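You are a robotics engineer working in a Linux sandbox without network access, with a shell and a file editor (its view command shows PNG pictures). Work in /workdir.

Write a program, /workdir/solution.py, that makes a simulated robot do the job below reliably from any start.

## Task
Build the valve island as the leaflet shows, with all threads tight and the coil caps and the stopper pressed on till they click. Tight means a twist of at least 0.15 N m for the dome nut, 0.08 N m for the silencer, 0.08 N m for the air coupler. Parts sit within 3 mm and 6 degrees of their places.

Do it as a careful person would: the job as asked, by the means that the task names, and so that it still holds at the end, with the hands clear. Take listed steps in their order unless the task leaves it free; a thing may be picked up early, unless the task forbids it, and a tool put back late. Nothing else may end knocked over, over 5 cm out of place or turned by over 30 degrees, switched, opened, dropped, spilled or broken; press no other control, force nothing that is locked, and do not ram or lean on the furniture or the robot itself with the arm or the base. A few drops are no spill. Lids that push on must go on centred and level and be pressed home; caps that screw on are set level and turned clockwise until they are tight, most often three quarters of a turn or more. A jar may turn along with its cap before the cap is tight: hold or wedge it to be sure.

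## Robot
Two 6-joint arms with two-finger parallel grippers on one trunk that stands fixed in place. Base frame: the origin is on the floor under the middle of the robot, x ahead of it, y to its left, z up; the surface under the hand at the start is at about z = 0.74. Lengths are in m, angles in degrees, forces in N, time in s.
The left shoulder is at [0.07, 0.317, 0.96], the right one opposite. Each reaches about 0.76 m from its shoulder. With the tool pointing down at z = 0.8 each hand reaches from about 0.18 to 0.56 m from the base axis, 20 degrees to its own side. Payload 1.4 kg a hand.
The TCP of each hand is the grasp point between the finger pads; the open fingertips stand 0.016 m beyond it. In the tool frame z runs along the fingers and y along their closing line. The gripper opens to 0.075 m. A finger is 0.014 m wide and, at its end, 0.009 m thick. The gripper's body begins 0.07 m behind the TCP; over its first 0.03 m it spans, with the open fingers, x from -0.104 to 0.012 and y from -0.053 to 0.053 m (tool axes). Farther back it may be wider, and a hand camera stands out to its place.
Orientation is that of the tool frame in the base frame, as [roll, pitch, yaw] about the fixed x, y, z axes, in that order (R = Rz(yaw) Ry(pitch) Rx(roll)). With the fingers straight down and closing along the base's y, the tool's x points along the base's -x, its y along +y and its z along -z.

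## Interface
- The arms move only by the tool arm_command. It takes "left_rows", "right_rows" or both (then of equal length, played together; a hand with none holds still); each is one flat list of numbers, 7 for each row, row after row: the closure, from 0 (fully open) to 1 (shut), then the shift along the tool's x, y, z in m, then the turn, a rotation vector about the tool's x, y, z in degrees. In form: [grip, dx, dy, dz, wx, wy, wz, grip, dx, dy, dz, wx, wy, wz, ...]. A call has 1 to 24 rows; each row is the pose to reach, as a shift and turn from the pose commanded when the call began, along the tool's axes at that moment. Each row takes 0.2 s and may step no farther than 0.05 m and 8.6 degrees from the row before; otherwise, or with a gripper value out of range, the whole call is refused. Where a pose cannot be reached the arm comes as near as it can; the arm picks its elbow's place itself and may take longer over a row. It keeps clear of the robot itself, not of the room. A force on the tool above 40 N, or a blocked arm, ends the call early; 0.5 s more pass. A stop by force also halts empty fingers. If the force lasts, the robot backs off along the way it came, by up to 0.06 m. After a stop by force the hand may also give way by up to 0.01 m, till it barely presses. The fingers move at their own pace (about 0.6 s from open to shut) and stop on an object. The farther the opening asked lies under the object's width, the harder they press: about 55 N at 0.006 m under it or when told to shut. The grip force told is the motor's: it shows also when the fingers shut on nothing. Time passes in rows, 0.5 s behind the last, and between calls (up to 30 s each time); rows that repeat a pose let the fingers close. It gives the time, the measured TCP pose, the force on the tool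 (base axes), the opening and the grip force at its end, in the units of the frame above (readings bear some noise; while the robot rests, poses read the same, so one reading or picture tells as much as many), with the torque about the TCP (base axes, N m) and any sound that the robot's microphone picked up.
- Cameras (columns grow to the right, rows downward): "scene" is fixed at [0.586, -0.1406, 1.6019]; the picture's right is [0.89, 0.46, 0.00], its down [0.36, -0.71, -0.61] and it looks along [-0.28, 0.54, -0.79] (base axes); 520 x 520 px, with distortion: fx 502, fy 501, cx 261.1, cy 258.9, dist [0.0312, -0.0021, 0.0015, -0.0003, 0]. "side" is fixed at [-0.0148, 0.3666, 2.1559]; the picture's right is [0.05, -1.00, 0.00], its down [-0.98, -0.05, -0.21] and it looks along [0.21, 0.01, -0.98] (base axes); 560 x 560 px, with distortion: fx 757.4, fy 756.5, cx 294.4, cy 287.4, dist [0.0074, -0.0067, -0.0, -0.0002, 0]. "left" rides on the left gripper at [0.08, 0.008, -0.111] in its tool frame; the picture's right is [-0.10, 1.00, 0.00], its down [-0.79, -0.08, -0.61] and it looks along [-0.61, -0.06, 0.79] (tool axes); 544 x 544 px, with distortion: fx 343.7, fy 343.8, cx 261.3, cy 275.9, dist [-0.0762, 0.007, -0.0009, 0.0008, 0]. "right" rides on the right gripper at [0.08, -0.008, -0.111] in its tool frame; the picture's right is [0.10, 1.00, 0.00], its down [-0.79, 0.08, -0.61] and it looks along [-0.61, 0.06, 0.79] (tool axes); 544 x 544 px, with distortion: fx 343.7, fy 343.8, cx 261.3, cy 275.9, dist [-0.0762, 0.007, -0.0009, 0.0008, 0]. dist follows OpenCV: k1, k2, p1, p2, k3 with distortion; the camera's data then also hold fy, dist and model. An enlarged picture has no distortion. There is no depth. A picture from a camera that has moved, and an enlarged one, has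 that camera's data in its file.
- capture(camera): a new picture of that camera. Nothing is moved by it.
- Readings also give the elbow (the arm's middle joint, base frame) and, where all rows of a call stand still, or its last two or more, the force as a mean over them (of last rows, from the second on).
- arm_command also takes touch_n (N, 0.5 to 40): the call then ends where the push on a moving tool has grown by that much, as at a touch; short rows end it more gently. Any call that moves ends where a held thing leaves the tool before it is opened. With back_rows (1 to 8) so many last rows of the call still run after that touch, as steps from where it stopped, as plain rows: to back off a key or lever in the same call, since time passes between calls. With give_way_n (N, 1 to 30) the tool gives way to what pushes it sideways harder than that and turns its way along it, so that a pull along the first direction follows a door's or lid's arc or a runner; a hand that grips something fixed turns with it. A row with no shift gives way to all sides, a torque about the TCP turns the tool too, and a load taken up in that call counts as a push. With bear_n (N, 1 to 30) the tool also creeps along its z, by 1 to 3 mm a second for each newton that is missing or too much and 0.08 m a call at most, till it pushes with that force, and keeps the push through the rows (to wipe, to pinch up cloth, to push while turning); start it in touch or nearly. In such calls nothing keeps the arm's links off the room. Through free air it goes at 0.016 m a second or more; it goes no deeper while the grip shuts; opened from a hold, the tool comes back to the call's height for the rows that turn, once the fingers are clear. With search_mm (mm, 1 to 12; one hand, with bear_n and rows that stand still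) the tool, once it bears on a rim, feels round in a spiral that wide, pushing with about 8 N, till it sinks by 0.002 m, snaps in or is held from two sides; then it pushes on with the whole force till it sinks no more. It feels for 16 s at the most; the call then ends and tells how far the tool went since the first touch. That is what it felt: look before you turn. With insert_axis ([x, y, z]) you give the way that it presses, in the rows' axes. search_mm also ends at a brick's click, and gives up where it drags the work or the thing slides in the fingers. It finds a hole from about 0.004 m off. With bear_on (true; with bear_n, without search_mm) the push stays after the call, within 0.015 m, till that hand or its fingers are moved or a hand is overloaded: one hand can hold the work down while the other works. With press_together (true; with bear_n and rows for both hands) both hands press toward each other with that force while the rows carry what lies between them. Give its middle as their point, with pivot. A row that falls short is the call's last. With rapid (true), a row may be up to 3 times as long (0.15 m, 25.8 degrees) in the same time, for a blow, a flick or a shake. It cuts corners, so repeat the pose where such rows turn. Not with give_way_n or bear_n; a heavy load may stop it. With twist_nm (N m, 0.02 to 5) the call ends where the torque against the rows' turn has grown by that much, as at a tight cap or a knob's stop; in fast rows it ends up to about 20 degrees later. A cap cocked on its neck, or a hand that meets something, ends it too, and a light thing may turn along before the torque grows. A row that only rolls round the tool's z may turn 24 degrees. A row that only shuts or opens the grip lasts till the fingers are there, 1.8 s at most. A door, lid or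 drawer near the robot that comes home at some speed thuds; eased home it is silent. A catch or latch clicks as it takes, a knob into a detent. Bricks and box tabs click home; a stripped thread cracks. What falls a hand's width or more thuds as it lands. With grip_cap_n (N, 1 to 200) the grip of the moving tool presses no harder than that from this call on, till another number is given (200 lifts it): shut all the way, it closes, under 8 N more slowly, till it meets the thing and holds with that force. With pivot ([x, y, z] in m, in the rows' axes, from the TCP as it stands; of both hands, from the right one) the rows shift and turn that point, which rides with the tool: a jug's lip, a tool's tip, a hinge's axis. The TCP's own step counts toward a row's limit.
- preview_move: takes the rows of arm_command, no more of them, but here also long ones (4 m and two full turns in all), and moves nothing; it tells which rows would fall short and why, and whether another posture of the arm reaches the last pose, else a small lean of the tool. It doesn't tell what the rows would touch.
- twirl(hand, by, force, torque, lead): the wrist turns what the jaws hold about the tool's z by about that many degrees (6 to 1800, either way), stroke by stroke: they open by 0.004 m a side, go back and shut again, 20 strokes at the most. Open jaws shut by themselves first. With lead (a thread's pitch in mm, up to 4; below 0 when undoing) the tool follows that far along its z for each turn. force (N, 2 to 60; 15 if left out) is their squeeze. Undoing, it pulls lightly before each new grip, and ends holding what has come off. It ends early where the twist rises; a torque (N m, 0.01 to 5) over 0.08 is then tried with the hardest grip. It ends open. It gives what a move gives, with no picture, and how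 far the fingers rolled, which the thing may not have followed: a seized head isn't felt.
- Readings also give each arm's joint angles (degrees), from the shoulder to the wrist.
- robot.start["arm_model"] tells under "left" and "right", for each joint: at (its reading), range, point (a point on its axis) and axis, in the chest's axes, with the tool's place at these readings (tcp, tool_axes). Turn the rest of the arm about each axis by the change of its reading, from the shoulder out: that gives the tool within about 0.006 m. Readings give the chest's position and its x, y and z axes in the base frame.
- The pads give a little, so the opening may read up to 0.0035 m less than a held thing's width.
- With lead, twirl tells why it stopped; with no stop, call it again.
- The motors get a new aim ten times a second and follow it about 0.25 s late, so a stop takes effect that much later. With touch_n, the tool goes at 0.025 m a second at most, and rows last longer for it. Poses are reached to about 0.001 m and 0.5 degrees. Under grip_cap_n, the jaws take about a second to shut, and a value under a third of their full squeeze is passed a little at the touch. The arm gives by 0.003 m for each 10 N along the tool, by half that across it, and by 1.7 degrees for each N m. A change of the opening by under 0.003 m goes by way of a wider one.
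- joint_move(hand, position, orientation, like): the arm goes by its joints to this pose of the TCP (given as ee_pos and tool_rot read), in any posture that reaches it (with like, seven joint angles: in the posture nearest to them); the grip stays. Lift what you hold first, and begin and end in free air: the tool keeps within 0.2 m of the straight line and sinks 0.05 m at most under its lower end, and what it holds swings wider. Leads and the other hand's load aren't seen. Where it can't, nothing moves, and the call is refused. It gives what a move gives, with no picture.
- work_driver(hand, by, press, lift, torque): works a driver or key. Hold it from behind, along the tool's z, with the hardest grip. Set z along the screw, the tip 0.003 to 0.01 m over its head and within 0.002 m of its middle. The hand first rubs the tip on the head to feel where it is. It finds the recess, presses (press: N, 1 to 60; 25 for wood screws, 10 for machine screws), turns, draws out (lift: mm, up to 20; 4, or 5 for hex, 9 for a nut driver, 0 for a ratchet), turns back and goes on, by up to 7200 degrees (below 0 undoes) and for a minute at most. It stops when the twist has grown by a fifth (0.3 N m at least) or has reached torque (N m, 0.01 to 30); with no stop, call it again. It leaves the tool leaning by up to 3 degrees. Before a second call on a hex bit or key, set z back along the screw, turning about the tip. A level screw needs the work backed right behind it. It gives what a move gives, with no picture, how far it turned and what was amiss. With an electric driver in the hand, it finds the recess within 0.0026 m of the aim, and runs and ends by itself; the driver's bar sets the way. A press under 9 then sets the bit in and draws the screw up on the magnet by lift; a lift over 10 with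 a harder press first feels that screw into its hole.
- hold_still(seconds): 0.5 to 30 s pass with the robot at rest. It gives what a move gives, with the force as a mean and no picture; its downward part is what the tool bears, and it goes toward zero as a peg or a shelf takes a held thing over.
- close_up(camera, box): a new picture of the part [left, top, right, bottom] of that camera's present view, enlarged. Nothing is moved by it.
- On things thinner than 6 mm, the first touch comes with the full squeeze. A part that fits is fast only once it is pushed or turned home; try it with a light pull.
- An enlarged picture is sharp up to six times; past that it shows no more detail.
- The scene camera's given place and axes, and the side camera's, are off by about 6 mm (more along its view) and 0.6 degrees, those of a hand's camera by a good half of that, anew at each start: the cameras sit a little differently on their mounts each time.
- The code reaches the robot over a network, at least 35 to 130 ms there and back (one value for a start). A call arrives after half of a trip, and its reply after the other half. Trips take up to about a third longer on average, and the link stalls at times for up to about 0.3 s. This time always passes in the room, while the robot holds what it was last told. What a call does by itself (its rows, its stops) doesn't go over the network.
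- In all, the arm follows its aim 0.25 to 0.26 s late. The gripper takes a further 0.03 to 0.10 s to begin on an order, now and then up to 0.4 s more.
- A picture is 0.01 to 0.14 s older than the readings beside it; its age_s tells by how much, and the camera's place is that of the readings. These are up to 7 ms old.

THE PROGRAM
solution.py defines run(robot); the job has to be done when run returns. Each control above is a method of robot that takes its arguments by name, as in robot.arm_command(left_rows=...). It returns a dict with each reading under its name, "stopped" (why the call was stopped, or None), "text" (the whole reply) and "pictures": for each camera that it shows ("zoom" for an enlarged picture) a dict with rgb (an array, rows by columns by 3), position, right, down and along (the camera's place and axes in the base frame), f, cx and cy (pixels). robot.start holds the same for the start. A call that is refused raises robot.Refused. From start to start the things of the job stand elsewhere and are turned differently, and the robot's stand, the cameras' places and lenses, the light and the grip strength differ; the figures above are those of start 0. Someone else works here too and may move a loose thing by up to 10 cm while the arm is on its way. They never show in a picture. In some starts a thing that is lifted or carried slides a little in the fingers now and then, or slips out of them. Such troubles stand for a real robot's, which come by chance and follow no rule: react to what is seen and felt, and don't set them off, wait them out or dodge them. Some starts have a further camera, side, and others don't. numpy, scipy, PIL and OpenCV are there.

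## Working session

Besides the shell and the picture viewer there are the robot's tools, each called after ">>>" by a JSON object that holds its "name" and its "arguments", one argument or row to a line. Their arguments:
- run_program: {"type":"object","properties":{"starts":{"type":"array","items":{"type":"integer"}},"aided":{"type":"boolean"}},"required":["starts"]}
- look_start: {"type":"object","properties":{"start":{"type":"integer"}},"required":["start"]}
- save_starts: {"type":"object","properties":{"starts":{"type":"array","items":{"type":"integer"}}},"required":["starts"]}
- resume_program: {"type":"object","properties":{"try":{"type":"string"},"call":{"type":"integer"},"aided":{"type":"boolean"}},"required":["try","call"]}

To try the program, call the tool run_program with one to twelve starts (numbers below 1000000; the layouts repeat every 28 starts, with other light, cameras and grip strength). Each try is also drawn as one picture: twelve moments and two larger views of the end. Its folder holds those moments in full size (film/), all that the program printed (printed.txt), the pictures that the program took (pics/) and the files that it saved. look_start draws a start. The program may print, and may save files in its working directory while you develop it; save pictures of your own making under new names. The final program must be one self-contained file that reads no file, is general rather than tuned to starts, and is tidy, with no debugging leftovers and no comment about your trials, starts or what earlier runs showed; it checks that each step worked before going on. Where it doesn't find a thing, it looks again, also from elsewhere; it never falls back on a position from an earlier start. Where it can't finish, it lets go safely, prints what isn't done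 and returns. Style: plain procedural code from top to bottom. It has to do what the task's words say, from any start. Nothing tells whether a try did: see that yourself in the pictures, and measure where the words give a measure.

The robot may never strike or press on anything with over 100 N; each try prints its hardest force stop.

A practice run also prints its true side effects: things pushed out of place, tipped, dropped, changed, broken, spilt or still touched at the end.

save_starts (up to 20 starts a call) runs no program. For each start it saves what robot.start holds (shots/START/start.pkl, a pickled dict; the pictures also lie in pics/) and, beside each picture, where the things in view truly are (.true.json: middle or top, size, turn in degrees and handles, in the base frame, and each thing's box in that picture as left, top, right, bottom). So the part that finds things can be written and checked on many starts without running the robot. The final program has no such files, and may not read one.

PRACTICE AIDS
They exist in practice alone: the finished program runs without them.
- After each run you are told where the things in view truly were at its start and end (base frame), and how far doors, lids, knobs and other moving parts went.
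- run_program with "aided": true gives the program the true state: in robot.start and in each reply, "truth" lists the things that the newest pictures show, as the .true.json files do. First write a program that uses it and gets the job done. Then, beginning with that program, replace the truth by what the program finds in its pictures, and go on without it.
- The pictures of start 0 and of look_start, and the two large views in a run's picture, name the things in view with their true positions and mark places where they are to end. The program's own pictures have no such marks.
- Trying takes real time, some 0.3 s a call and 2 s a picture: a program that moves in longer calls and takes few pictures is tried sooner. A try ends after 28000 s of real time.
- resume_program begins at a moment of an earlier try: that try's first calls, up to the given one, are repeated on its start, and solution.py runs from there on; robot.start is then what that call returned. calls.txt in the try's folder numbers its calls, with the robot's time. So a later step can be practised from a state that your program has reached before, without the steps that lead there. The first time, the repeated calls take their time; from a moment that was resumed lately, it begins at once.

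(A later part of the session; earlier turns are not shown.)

View /workdir/dev/top.png

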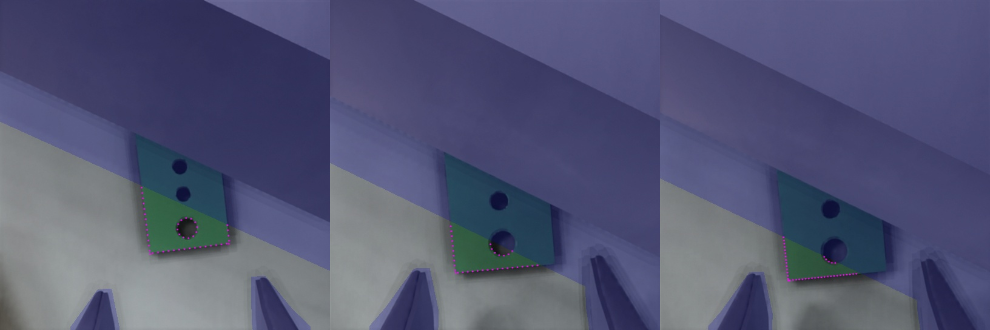

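```bash
cd /workdir; ls; ls dev src; wc -l src/*; cat solution.py; cp -r src src_bak10
```

```text
dev
pics
runs
shots
solution.py
src
src_bak1
src_bak2
src_bak3
src_bak4
src_bak5
src_bak6
src_bak7
src_bak8
src_bak9
start0
dev:
__pycache__
base0.py
build.py
cal1.py
cal16.pkl
cal2.py
cal3.py
cal4.py
cl.py
col0.pkl
col1.pkl
col2.pkl
colour0.py
cpu.py
data.py
det.py
det2.py
diag.py
dims.py
dims2.py
dv.py
e.py
e1.py
e2.py
e3.py
e4.py
e5.py
e6.py
ed.py
eng0.py
exp1.py
exp10.py
exp11.py
exp12.py
exp13.py
exp2.py
exp3.py
exp4.py
exp5.py
exp6.py
exp7.py
exp8.py
exp9.py
full.py
gmm.py
hardtest.py
inv
inv.py
kin0.py
lag1.py
lag2.py
lag3.py
lg.sh
lint.py
mkset.py
plan1.py
plan2.py
prog.py
pushtest.py
rig.py
self1.py
set
sh.py
sheet.py
show2.py
sm.py
stats.py
t.py
t2.py
top.png
top.py
train.py
train2.py
trim1.py
truecam.py
tx.py
util.py
v.png

src:
a_geometry.py
b_shapes.py
c_colours.py
d_vision.py
e_calibration.py
f_motion.py
g_finding.py
h_looking.py
i_routes.py
j_grasps.py
k_handling.py
k_pushing.py
l_mounting.py
n_job.py
   176 src/a_geometry.py
   156 src/b_shapes.py
    42 src/c_colours.py
   356 src/d_vision.py
   161 src/e_calibration.py
   164 src/f_motion.py
   263 src/g_finding.py
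   213 src/h_looking.py
   383 src/i_routes.py
   329 src/j_grasps.py
   299 src/k_handling.py
   189 src/k_pushing.py
   251 src/l_mounting.py
   223 src/n_job.py
  3205 total
import sys;sys.path.insert(0,'/workdir/dev')
from hardtest import run
```

```bash
cd /workdir; cat src/j_grasps.py
```

```text
# ---------------------------------------------------------------- choosing grasps
#
# A part goes to its seat in one grasp where that suits both ends. Otherwise it is taken
# in any way that works, and set down upright on a free spot from which a good grasp is open.

TIP = 16 * MM
HOVER = 35 * MM
TIP_CORNERS = np.array([[x, y, TIP] for x in (-6 * MM, 6 * MM) for y in (-0.5, 0.5)])


def site(point, line, width, floor, force=30, cost=0.0):
    """Where a part is gripped: the point, the closing line's angle about z, the width, the tips' lowest height."""
    return Record(point=np.array(point) * MM, axis=turn(2, line * DEG)[:, 0], width=width * MM, floor=floor * MM, force=force, cost=cost)


SITES = {
    "gasket": [site((0, 0, 1.5), 90, 48, 0, 20), site((0, 0, 1.5), 0, 24, 0, 20, 1.0)],
    "valve": [site((0, 3, 21), 0, 22, 10)],
    "bar": [site((0, 0, 4), 90, 16, 1, 40)],
    "nut": [site((0, 0, 5.5), 90, 10, 3.5)],
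    "coil": [site((0, 0, 18), 0, 22, 9)],
    "cap": [site((0, 0, 7), 0, 18, 2.5)],
    "silencer": [site((0, 0, 11), 90, 17, 9)],
    "coupler": [site((0, 0, 31), 0, 21.8, 20)],
    "stopper": [site((0, 0, 21), 0, 15, 16)],
}
TILT_COST = {"gasket": 4, "valve": 1, "bar": 3, "nut": 6, "coil": 1, "cap": 2, "silencer": 6, "coupler": 6, "stopper": 2}


def grasp_at(place, side, tilt):
    """The tool's pose in the part's frame, with its y along one side of the closing line and tilted about that."""
    R = np.c_[np.cross(side * place.axis, UP), side * place.axis, UP] @ turn(1, -tilt) @ FINGERS_DOWN
    G = pose(R, place.point - R[:, 2] * (7 + 7 * abs(tilt)) * MM)
    return moved(G, UP * max(place.floor - apply(G, TIP_CORNERS)[:, 2].min(), 0))


GRASPS = {kind: [Record(site=place, tool=grasp_at(place, side, tilt), opening=place.width, cost=place.cost + TILT_COST[kind] * abs(tilt))
                 for place in places for side in (1, -1)[:1 + (MODELS[kind].symmetry == 1)] for tilt in np.array([-22, -12, 0, 12, 25, 35]) * DEG]
          for kind, places in SITES.items()}


def copies(repeats):
    """The turns about z under which a part stays the same."""
    return np.array([pose(turn(2, angle)) for angle in np.arange(repeats or 24) * 2 * np.pi / (repeats or 24)])


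def backed_off(poses, distance):
    """Tool poses drawn back from a part: upward between the fingers, or along them where they point toward the platform."""
    back, line = -poses[..., :3, 2], poses[..., :3, 1]
    upward = UP - line * line[..., 2:] * (abs(line[..., 2:]) > 0.15)
    near = (poses[..., 0, 3] < 0.21) & (abs(poses[..., 1, 3]) < 0.48) & (back[..., 0] > 0)
    poses = poses.copy()
    poses[..., :3, 3] += distance * np.where(near[..., None], back, upward / norm(upward)[..., None])
    return poses


def table_gaps(poses, balls):
    """The hand's room over the table at each pose; the fingertips may touch it."""
    return np.where(above_table(poses, balls * [1, 1, 1, 0]) > -3 * MM, above_table(poses, balls[balls[:, 2] < -0.015]) + 2 * MM, -1)


def sight_gaps(tools, targets):
    """By how much the camera's line of sight from each tool pose to the fingertips' place at another one clears the platform."""
    return platform_gaps((tools @ camera_mount("left"))[..., :3, 3], (targets @ pose(p=TIP * UP))[..., :3, 3])


def pose_costs(cell, hand, poses, opening, columns, lift=HOVER):
    """How awkward each tool pose is, along with the way to it; infinite where it cannot be had."""
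    balls = hand_balls(opening)
    q, above = joints_for(cell, hand, poses), joints_for(cell, hand, backed_off(poses, lift))
    room = np.minimum(room_in_joints(q), room_in_joints(above))
    good = np.flatnonzero((room > 0) & (q[:, 0] * SIDE[hand] > -80 * DEG))
    gaps = np.full(len(poses), -1.0)
    gaps[good] = table_gaps(poses[good], balls)
    good = np.flatnonzero(gaps > -1.5 * MM)
    gaps[good] = np.minimum(gaps[good], clearance(columns, poses[good], balls))
    near = (gaps > -1.5 * MM) & (poses[:, 0, 3] < 0.36)
    gaps[near] = np.minimum(gaps[near], np.minimum(gap_to_itself(hand, q[near]), gap_to_itself(hand, above[near])) / 2)
    good = gaps > -1.5 * MM
    costs = np.full(len(poses), np.inf)
    costs[good] = (3 * np.exp(-gaps[good] / (3 * MM)) + 3 * np.exp(-room[good] / (8 * DEG)) + 0.15 * q[good, 5] ** 2
                   + 1.2 * np.exp((cell.arms[hand].easy_elbow - np.minimum(q, above)[good, 2]) / (12 * DEG))
                   + np.interp(sight_gaps(backed_off(poses[good], lift), poses[good]), [0, 10 * MM], [4, 0]))
    return costs


def mixed_costs(cell, hand, tools, openings, columns, lift=HOVER):
    """The costs of tool poses whose openings differ along the first axis."""
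    openings = np.round(np.asarray(openings) / (2 * MM)) * 2 * MM
    costs = np.empty(tools.shape[:-2])
    for opening in np.unique(openings):
        some = openings == opening
        costs[some] = pose_costs(cell, hand, tools[some].reshape(-1, 4, 4), opening, columns, lift).reshape(costs[some].shape)
    return costs


def grasp_costs(cell, hand, kind, poses, margin, columns, lift=HOVER):
    """The cost of the hand's pose for each good grasp (rows) with the part at each pose (columns), and those poses."""
    tools = poses @ np.array([grasp.tool for grasp in GRASPS[kind]])[:, None]
    return mixed_costs(cell, hand, tools, [grasp.opening + 2 * margin for grasp in GRASPS[kind]], columns, lift), tools


def repeat_costs(cell, tools):
    """A charge on tool poses like those at which something has failed."""
    return sum(2.5 * np.exp(-norm((tools - failed)[..., :3, 3]) / 0.04 - ((tools - failed)[..., :3, :3] ** 2).sum((-1, -2)) / 1.5)
               for failed in cell.tried)


def going_costs(cell, hand, tools):
    """What it costs to go and grip at some tool poses."""
    return 0.3 * norm(joints_for(cell, hand, tools) - cell.arms[hand].q) + repeat_costs(cell, tools)


def seating_costs(cell, hand, seat, columns):
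    """The cost of each good grasp at a seat, and the part's best pose there in the manifold's frame."""
    poses = seat.pose @ copies(ROUND if seat.kind in THREADED else MODELS[seat.kind].symmetry)
    costs, tools = grasp_costs(cell, hand, seat.kind, manifold_pose(cell) @ poses, 2.5 * MM, columns, seat.entry + 30 * MM)
    costs += repeat_costs(cell, tools)
    if seat.kind in THREADED:
        costs = np.mean([np.roll(costs, k, 1) for k in range(5)], 0)
    return costs.min(1) + [grasp.cost for grasp in GRASPS[seat.kind]], poses[costs.argmin(1)]


def working_hands(cell):
    return [hand for hand, arm in cell.arms.items() if arm.calibrated]


def plan_direct(cell, thing, seat):
    """The best single grasp from a part's place to its seat."""
    columns, starts = obstacles(cell, [thing]), thing.pose @ copies(MODELS[thing.kind].symmetry)
    plans = []
    for hand in working_hands(cell):
        costs, tools = grasp_costs(cell, hand, thing.kind, starts, 5 * MM, columns)
        back, goals = seating_costs(cell, hand, seat, columns)
        costs += going_costs(cell, hand, tools) + back[:, None]
        k, copy = np.unravel_index(costs.argmin(), costs.shape)
        plans.append(Record(cost=costs.min(), hand=hand, thing=thing, grasp=GRASPS[thing.kind][k], start=starts[copy], seat=goals[k]))
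    return min(plans, key=lambda plan: plan.cost)


# ---------------------------------------------------------------- moving a part to a better place

SKIN_STEP = 2 * MM
RELAY_COST = 2.5
LYING_COST = 25


def skin_of(shape):
    """Points all over a part's outside; for each the closing line through it, and the part's width and middle along that."""
    counts = np.ceil(np.ptp(shape.corners, axis=0) / SKIN_STEP - 0.1)
    grid = np.stack(np.meshgrid(*[np.arange(n) - (n - 1) / 2 for n in counts]), -1).reshape(-1, 3) * SKIN_STEP + shape.middle
    points, axes = [], []
    for solid in shape.solids:
        heights = grid @ solid.normals.T - solid.offsets
        k, face = np.nonzero((heights > -SKIN_STEP) & (heights.max(1, keepdims=True) <= 0))
        normals = solid.normals[face]
        on_face = grid[k] - normals * heights[k, face][:, None]
        bare = np.all([((on_face + 0.3 * MM * normals) @ s.normals.T - s.offsets).max(1) > 0 for s in shape.solids], 0)
        bare &= (on_face @ solid.normals.T - solid.offsets).max(1) < 0.01 * MM
        points += list(on_face[bare])
        axes += [n if abs(n[2]) > 0.99 else n * [1, 1, 0] / norm(n[:2]) for n in normals[bare]]
    points, axes = np.array(points), np.array(axes)
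    spans = [((points - p) @ axis)[norm(np.cross(points - p, axis)) < 2.5 * MM] for p, axis in zip(points, axes)]
    low, high = np.array([[span.min(), span.max()] for span in spans]).T
    return Record(points=points, axes=axes, widths=high - low, middles=points + axes * (low + high)[:, None] / 2, centre=points.mean(0))


SKINS = {kind: skin_of(MODELS[kind]) for kind in SITES}


def releases_of(kind):
    """The attitudes in which a part may be let go, those in which it then settles, and what each costs."""
    shape, centre = MODELS[kind], SKINS[kind].centre
    foot = shape.corners[shape.corners[:, 2] < 0.5 * MM] - centre
    ways = [(np.eye(4), np.eye(4), 0.0)]
    for way, share in itertools.product(copies(12)[:, :3, 0], (0.4, 0.7, 1, 1.3)[:3 + (kind == "bar")]):
        edge = (foot @ way).max()
        lean = share * min(np.arctan2(edge, 1.1 * shape.corners[:, 2].max()), np.arcsin(min(8 * MM / edge, 1)))
        ways.append((resting(shape, UP * np.cos(lean) - way * np.sin(lean)), np.eye(4), 4 * share ** 2))
    for copy, up in itertools.product(copies(shape.symmetry or 12), shape.lying):
        rest = resting(shape, copy[:3, :3] @ up)
        ways.append((rest, rest, LYING_COST * (1 - rest[2, 2])))
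    return Record(poses=np.array([way[0] for way in ways]), rests=np.array([way[1] for way in ways]), costs=np.array([way[2] for way in ways]))


RELEASES = {kind: releases_of(kind) for kind in SITES}


def release_costs(kind, tools, opening):
    """The cost of each way to let go (columns) of a part that is held with some tool poses in its frame (rows)."""
    poses = (pose(p=TABLE * UP) @ RELEASES[kind].poses @ tools[:, None]).reshape(-1, 4, 4)
    gaps = np.full(len(poses), -1.0)
    steep = (poses[:, 2, 2] < -0.35) & (abs(poses[:, 2, 1]) < 0.7)
    gaps[steep] = table_gaps(poses[steep], hand_balls(opening + 8 * MM))
    costs = np.where(gaps > 0, 3 * np.exp(-abs(gaps) / (4 * MM)) + 2 * (1 + poses[:, 2, 2]), np.inf)
    return costs.reshape(len(tools), -1) + RELEASES[kind].costs


def strew_grasps(random, thing, count):
    """Random tool poses round a part that keep the fingertips over its support; some stand askew to the faces they grip."""
    skin, T = SKINS[thing.kind], thing.pose
    k = random.choice(np.flatnonzero((abs(skin.axes @ T[2, :3]) < 0.6) & (abs(skin.widths - 0.029) < 0.023)), count)
    R = Rotation.from_euler("ZYX", random.uniform([-180, -68, -45], [180, 48, 45], (count, 3)), degrees=True).as_matrix() @ FINGERS_DOWN
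    axes = skin.axes[k] @ T[:3, :3].T
    turning = np.cross(R[:, :, 1], axes * np.sign((axes * R[:, :, 1]).sum(1))[:, None])
    turning /= np.sinc(np.arcsin(np.minimum(norm(turning), 1)) / np.pi)[:, None]
    askew = np.minimum(np.clip(random.uniform(-25, 50, count), 0, 42) * DEG, norm(turning))
    rest = turning * (askew / norm(turning))[:, None]
    openings = skin.widths[k] + askew * random.uniform(8 * MM, 26 * MM, count)
    tools, squared = np.tile(np.eye(4), (2, count, 1, 1))
    tools[:, :3, :3] = Rotation.from_rotvec(turning - rest).as_matrix() @ R
    squared[:, :3, :3] = Rotation.from_rotvec(turning).as_matrix() @ R
    middles = apply(T, skin.middles[k])
    tools[:, :3, 3] = middles - (tools[:, :3, :3] @ random.uniform([-3 * MM, 0, 5 * MM], [3 * MM, 0, 14 * MM], (count, 3))[..., None])[..., 0]
    floors = (tools[:, 2, 3] + TIP * tools[:, 2, 2] - 6 * MM * abs(tools[:, 2, 0]) - (openings / 2 + 6 * MM) * abs(tools[:, 2, 1])
              - apply(T, MODELS[thing.kind].corners)[:, 2].min())
    tools[:, :3, 3] += (backed_off(tools, 1.0) - tools)[:, :3, 3] * (np.maximum(-floors, 0) / np.sqrt(1 - tools[:, 2, 1] ** 2))[:, None]
    squared[:, :3, 3] = middles + Rotation.from_rotvec(rest).apply(tools[:, :3, 3] - middles)
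    return Record(k=k, tools=tools, squared=squared, askew=askew, openings=openings, floors=floors)


def between_fingers(points, tools, margin):
    """For each tool pose, where points lie along its closing line; zero for those beside the fingers."""
    x, y, z = ((points - tools[:, None, :3, 3]) @ tools[:, :3, :3]).T
    heel = np.interp(z, [-44 * MM, 0, TIP], [-95 * MM, -14 * MM, -6 * MM])
    return (y * ((z < TIP - 0.3 * MM + margin) & (x < 6 * MM + margin) & (x > heel - margin))).T


def rough_grasps(cell, hand, thing, count, columns):
    """The best few of many random grasps that bite well and let the part be set down."""
    skin, many = SKINS[thing.kind], strew_grasps(cell.random, thing, count)
    points, widths, own = apply(thing.pose, skin.points), skin.widths[many.k], inverse(thing.pose)
    lever = norm(np.cross(skin.middles - skin.centre, skin.axes))[many.k]
    costs = (mixed_costs(cell, hand, many.tools, many.openings + 8 * MM, columns) + going_costs(cell, hand, many.tools)
             + 11 * many.askew + 1.5 * (1 + many.tools[:, 2, 2]) + lever / 0.025)
    sideways = np.interp(-many.squared[:, :3, 2] @ thing.pose[:3, 2], [0.3, 0.6], [LYING_COST, 0])
    order, grasps = np.argsort(costs + sideways)[:min(np.isfinite(costs).sum(), 1200)], []
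    for some in [order[first:first + 100] for first in range(0, len(order), 100)]:
        held, half = between_fingers(points, many.squared[some], 0), widths[some, None] / 2
        met = held * (between_fingers(points, backed_off(many.tools[some], 1.5 * MM * (thing.kind != "gasket")), 0) != 0)
        area = np.minimum((met > half - MM).sum(1), (met < MM - half).sum(1)) * SKIN_STEP ** 2
        passed = np.max([abs(between_fingers(points, backed_off(many.tools[some], d), 2 * MM)).max(1) for d in (0, 9 * MM)], 0)
        area *= 4 if thing.kind == "gasket" else 1
        good = (area > 10 * MM ** 2) & (abs(held) < half + 1.2 * MM).all(1) & (passed < many.openings[some] / 2 + 1.5 * MM)
        for k, bite in zip(some[good], area[good]):
            place = Record(point=skin.middles[many.k[k]], axis=skin.axes[many.k[k]], width=widths[k],
                           floor=many.floors[k] * (many.floors[k] > MM), force=20 if thing.kind == "gasket" else 50)
            grasp = Record(site=place, tool=own @ many.tools[k], squared=own @ many.squared[k], opening=many.openings[k],
                           cost=costs[k] + 70 * MM ** 2 / bite)
            grasp.promise = grasp.cost + release_costs(thing.kind, grasp.squared[None], place.width).min()
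            grasps.append(grasp)
    return sorted((grasp for grasp in grasps if grasp.promise < np.inf), key=lambda grasp: grasp.promise)[:6]


def free_spots(cell, kind, columns):
    """Poses at some places amid the things on the table, well apart, with room round them and within easy reach."""
    count, tried = (24, 1500) if kind == "bar" else (9, 500)
    places = table_places(cell.bench, (-0.42, 0.42), (-0.08, 0.24), 0.015)
    reach = np.array([norm((places - shoulder(hand))[:, :2]) for hand in working_hands(cell)])
    merits = np.minimum(gap_to(columns, places + [0, 0, 2 * MM]), 0.08) - 0.25 * abs(reach - 0.38).min(0)
    merits += 0.015 * (reach.max(0) < 0.5) - (places[:, 0] < 0.25) + 0.005 * cell.random.random(len(places))
    inside = (places[:, :2] @ cell.ground[:, :2].T + cell.ground[:, 2]).max(1) < -0.035
    spots = []
    for place in places[inside][np.argsort(-merits[inside])[:tried]]:
        if len(spots) < count and all(norm(place - spot) > 0.07 for spot in spots):
            spots.append(place)
    return np.array([pose(p=spot) @ copies(12) for spot in spots])


def body_balls(kind):
    """Points all over a part's outline, as balls without size."""
    solids = MODELS[kind].solids
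    points = [np.linspace(a, b, int(norm(b - a) / (8 * MM)) + 2)[1:] for s in solids for ring in (s.a, s.b)
              for a, b in zip(ring[::1 + len(ring) // 8], np.roll(ring[::1 + len(ring) // 8], 1, 0))]
    return np.c_[np.vstack(points), np.zeros(sum(map(len, points)))]


def onward_costs(cell, seat, spots, columns):
    """What it will cost to bring a part to a seat from each of some upright poses."""
    costs = np.min([(grasp_costs(cell, hand, seat.kind, spots.reshape(-1, 4, 4), 5 * MM, columns)[0]
                     + seating_costs(cell, hand, seat, columns)[0][:, None]).min(0) for hand in working_hands(cell)], 0)
    repeats = MODELS[seat.kind].symmetry or 12
    return np.minimum(np.tile(costs.reshape(len(spots), repeats, -1).min(1), repeats).ravel(), 20)


def plan_release(cell, hand, thing, tool, width, spots, onward, columns):
    """Where to let go of a part that is held with a tool pose in its frame; one that has to lie is laid with its top toward the arm."""
    spots, ways = spots.reshape(-1, 4, 4), RELEASES[thing.kind]
    first = release_costs(thing.kind, tool[None], width)[0]
    best = Record(cost=np.inf)
    for k in np.argsort(first)[:12]:
        if first[k] + onward.min() + 2 < best.cost:
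            poses, rests = spots @ ways.poses[k], spots @ ways.rests[k]
            inward = (shoulder(hand) - rests[:, :3, 3]) * [1, 1, 0]
            gaps = clearance(columns, rests, body_balls(thing.kind))
            costs = (first[k] + pose_costs(cell, hand, poses @ tool, width + 8 * MM, columns) + repeat_costs(cell, poses @ tool)
                     + 2 * norm((poses - thing.pose)[:, :3, 3]) + np.where(gaps > 10 * MM, 20 * np.exp(-abs(gaps) / (7 * MM)), np.inf)
                     + np.where(rests[:, 2, 2] > 0.9, onward, onward.min() + 4 - 4 * (rests[:, :3, 2] * inward).sum(1) / norm(inward)))
            if costs.min() < best.cost:
                best = Record(cost=costs.min(), pose=poses[costs.argmin()], rest=rests[costs.argmin()])
    return best


def plan_relay(cell, thing, later_costs):
    """The best grasp with which to set a part down on a spot that later_costs(spots, columns) favours."""
    columns = obstacles(cell, [thing])
    spots = free_spots(cell, thing.kind, columns)
    onward = later_costs(spots, columns)
    best = Record(cost=np.inf)
    for count in (2000, 12000, 60000):
        for hand in working_hands(cell):
            for grasp in rough_grasps(cell, hand, thing, count, columns):
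                if RELAY_COST + grasp.promise + onward.min() < best.cost:
                    cost = RELAY_COST + grasp.cost + plan_release(cell, hand, thing, grasp.squared, grasp.site.width, spots, onward, columns).cost
                    best = min(best, Record(cost=cost, hand=hand, thing=thing, grasp=grasp, start=thing.pose, seat=None), key=lambda plan: plan.cost)
        if best.cost < onward.min() + np.log(count) + 2:
            break
    return best


def plan_move(cell, things, seat):
    """The cheapest next move that brings one of some like parts to a seat or nearer to it, or None."""
    best = min((plan_direct(cell, thing, seat) for thing in things), key=lambda plan: plan.cost)
    for thing in things:
        if best.cost > (RELAY_COST + 4 if best.seat is not None else 14):
            best = min(best, plan_relay(cell, thing, functools.partial(onward_costs, cell, seat)), key=lambda plan: plan.cost)
    return best if best.cost < np.inf else None
```

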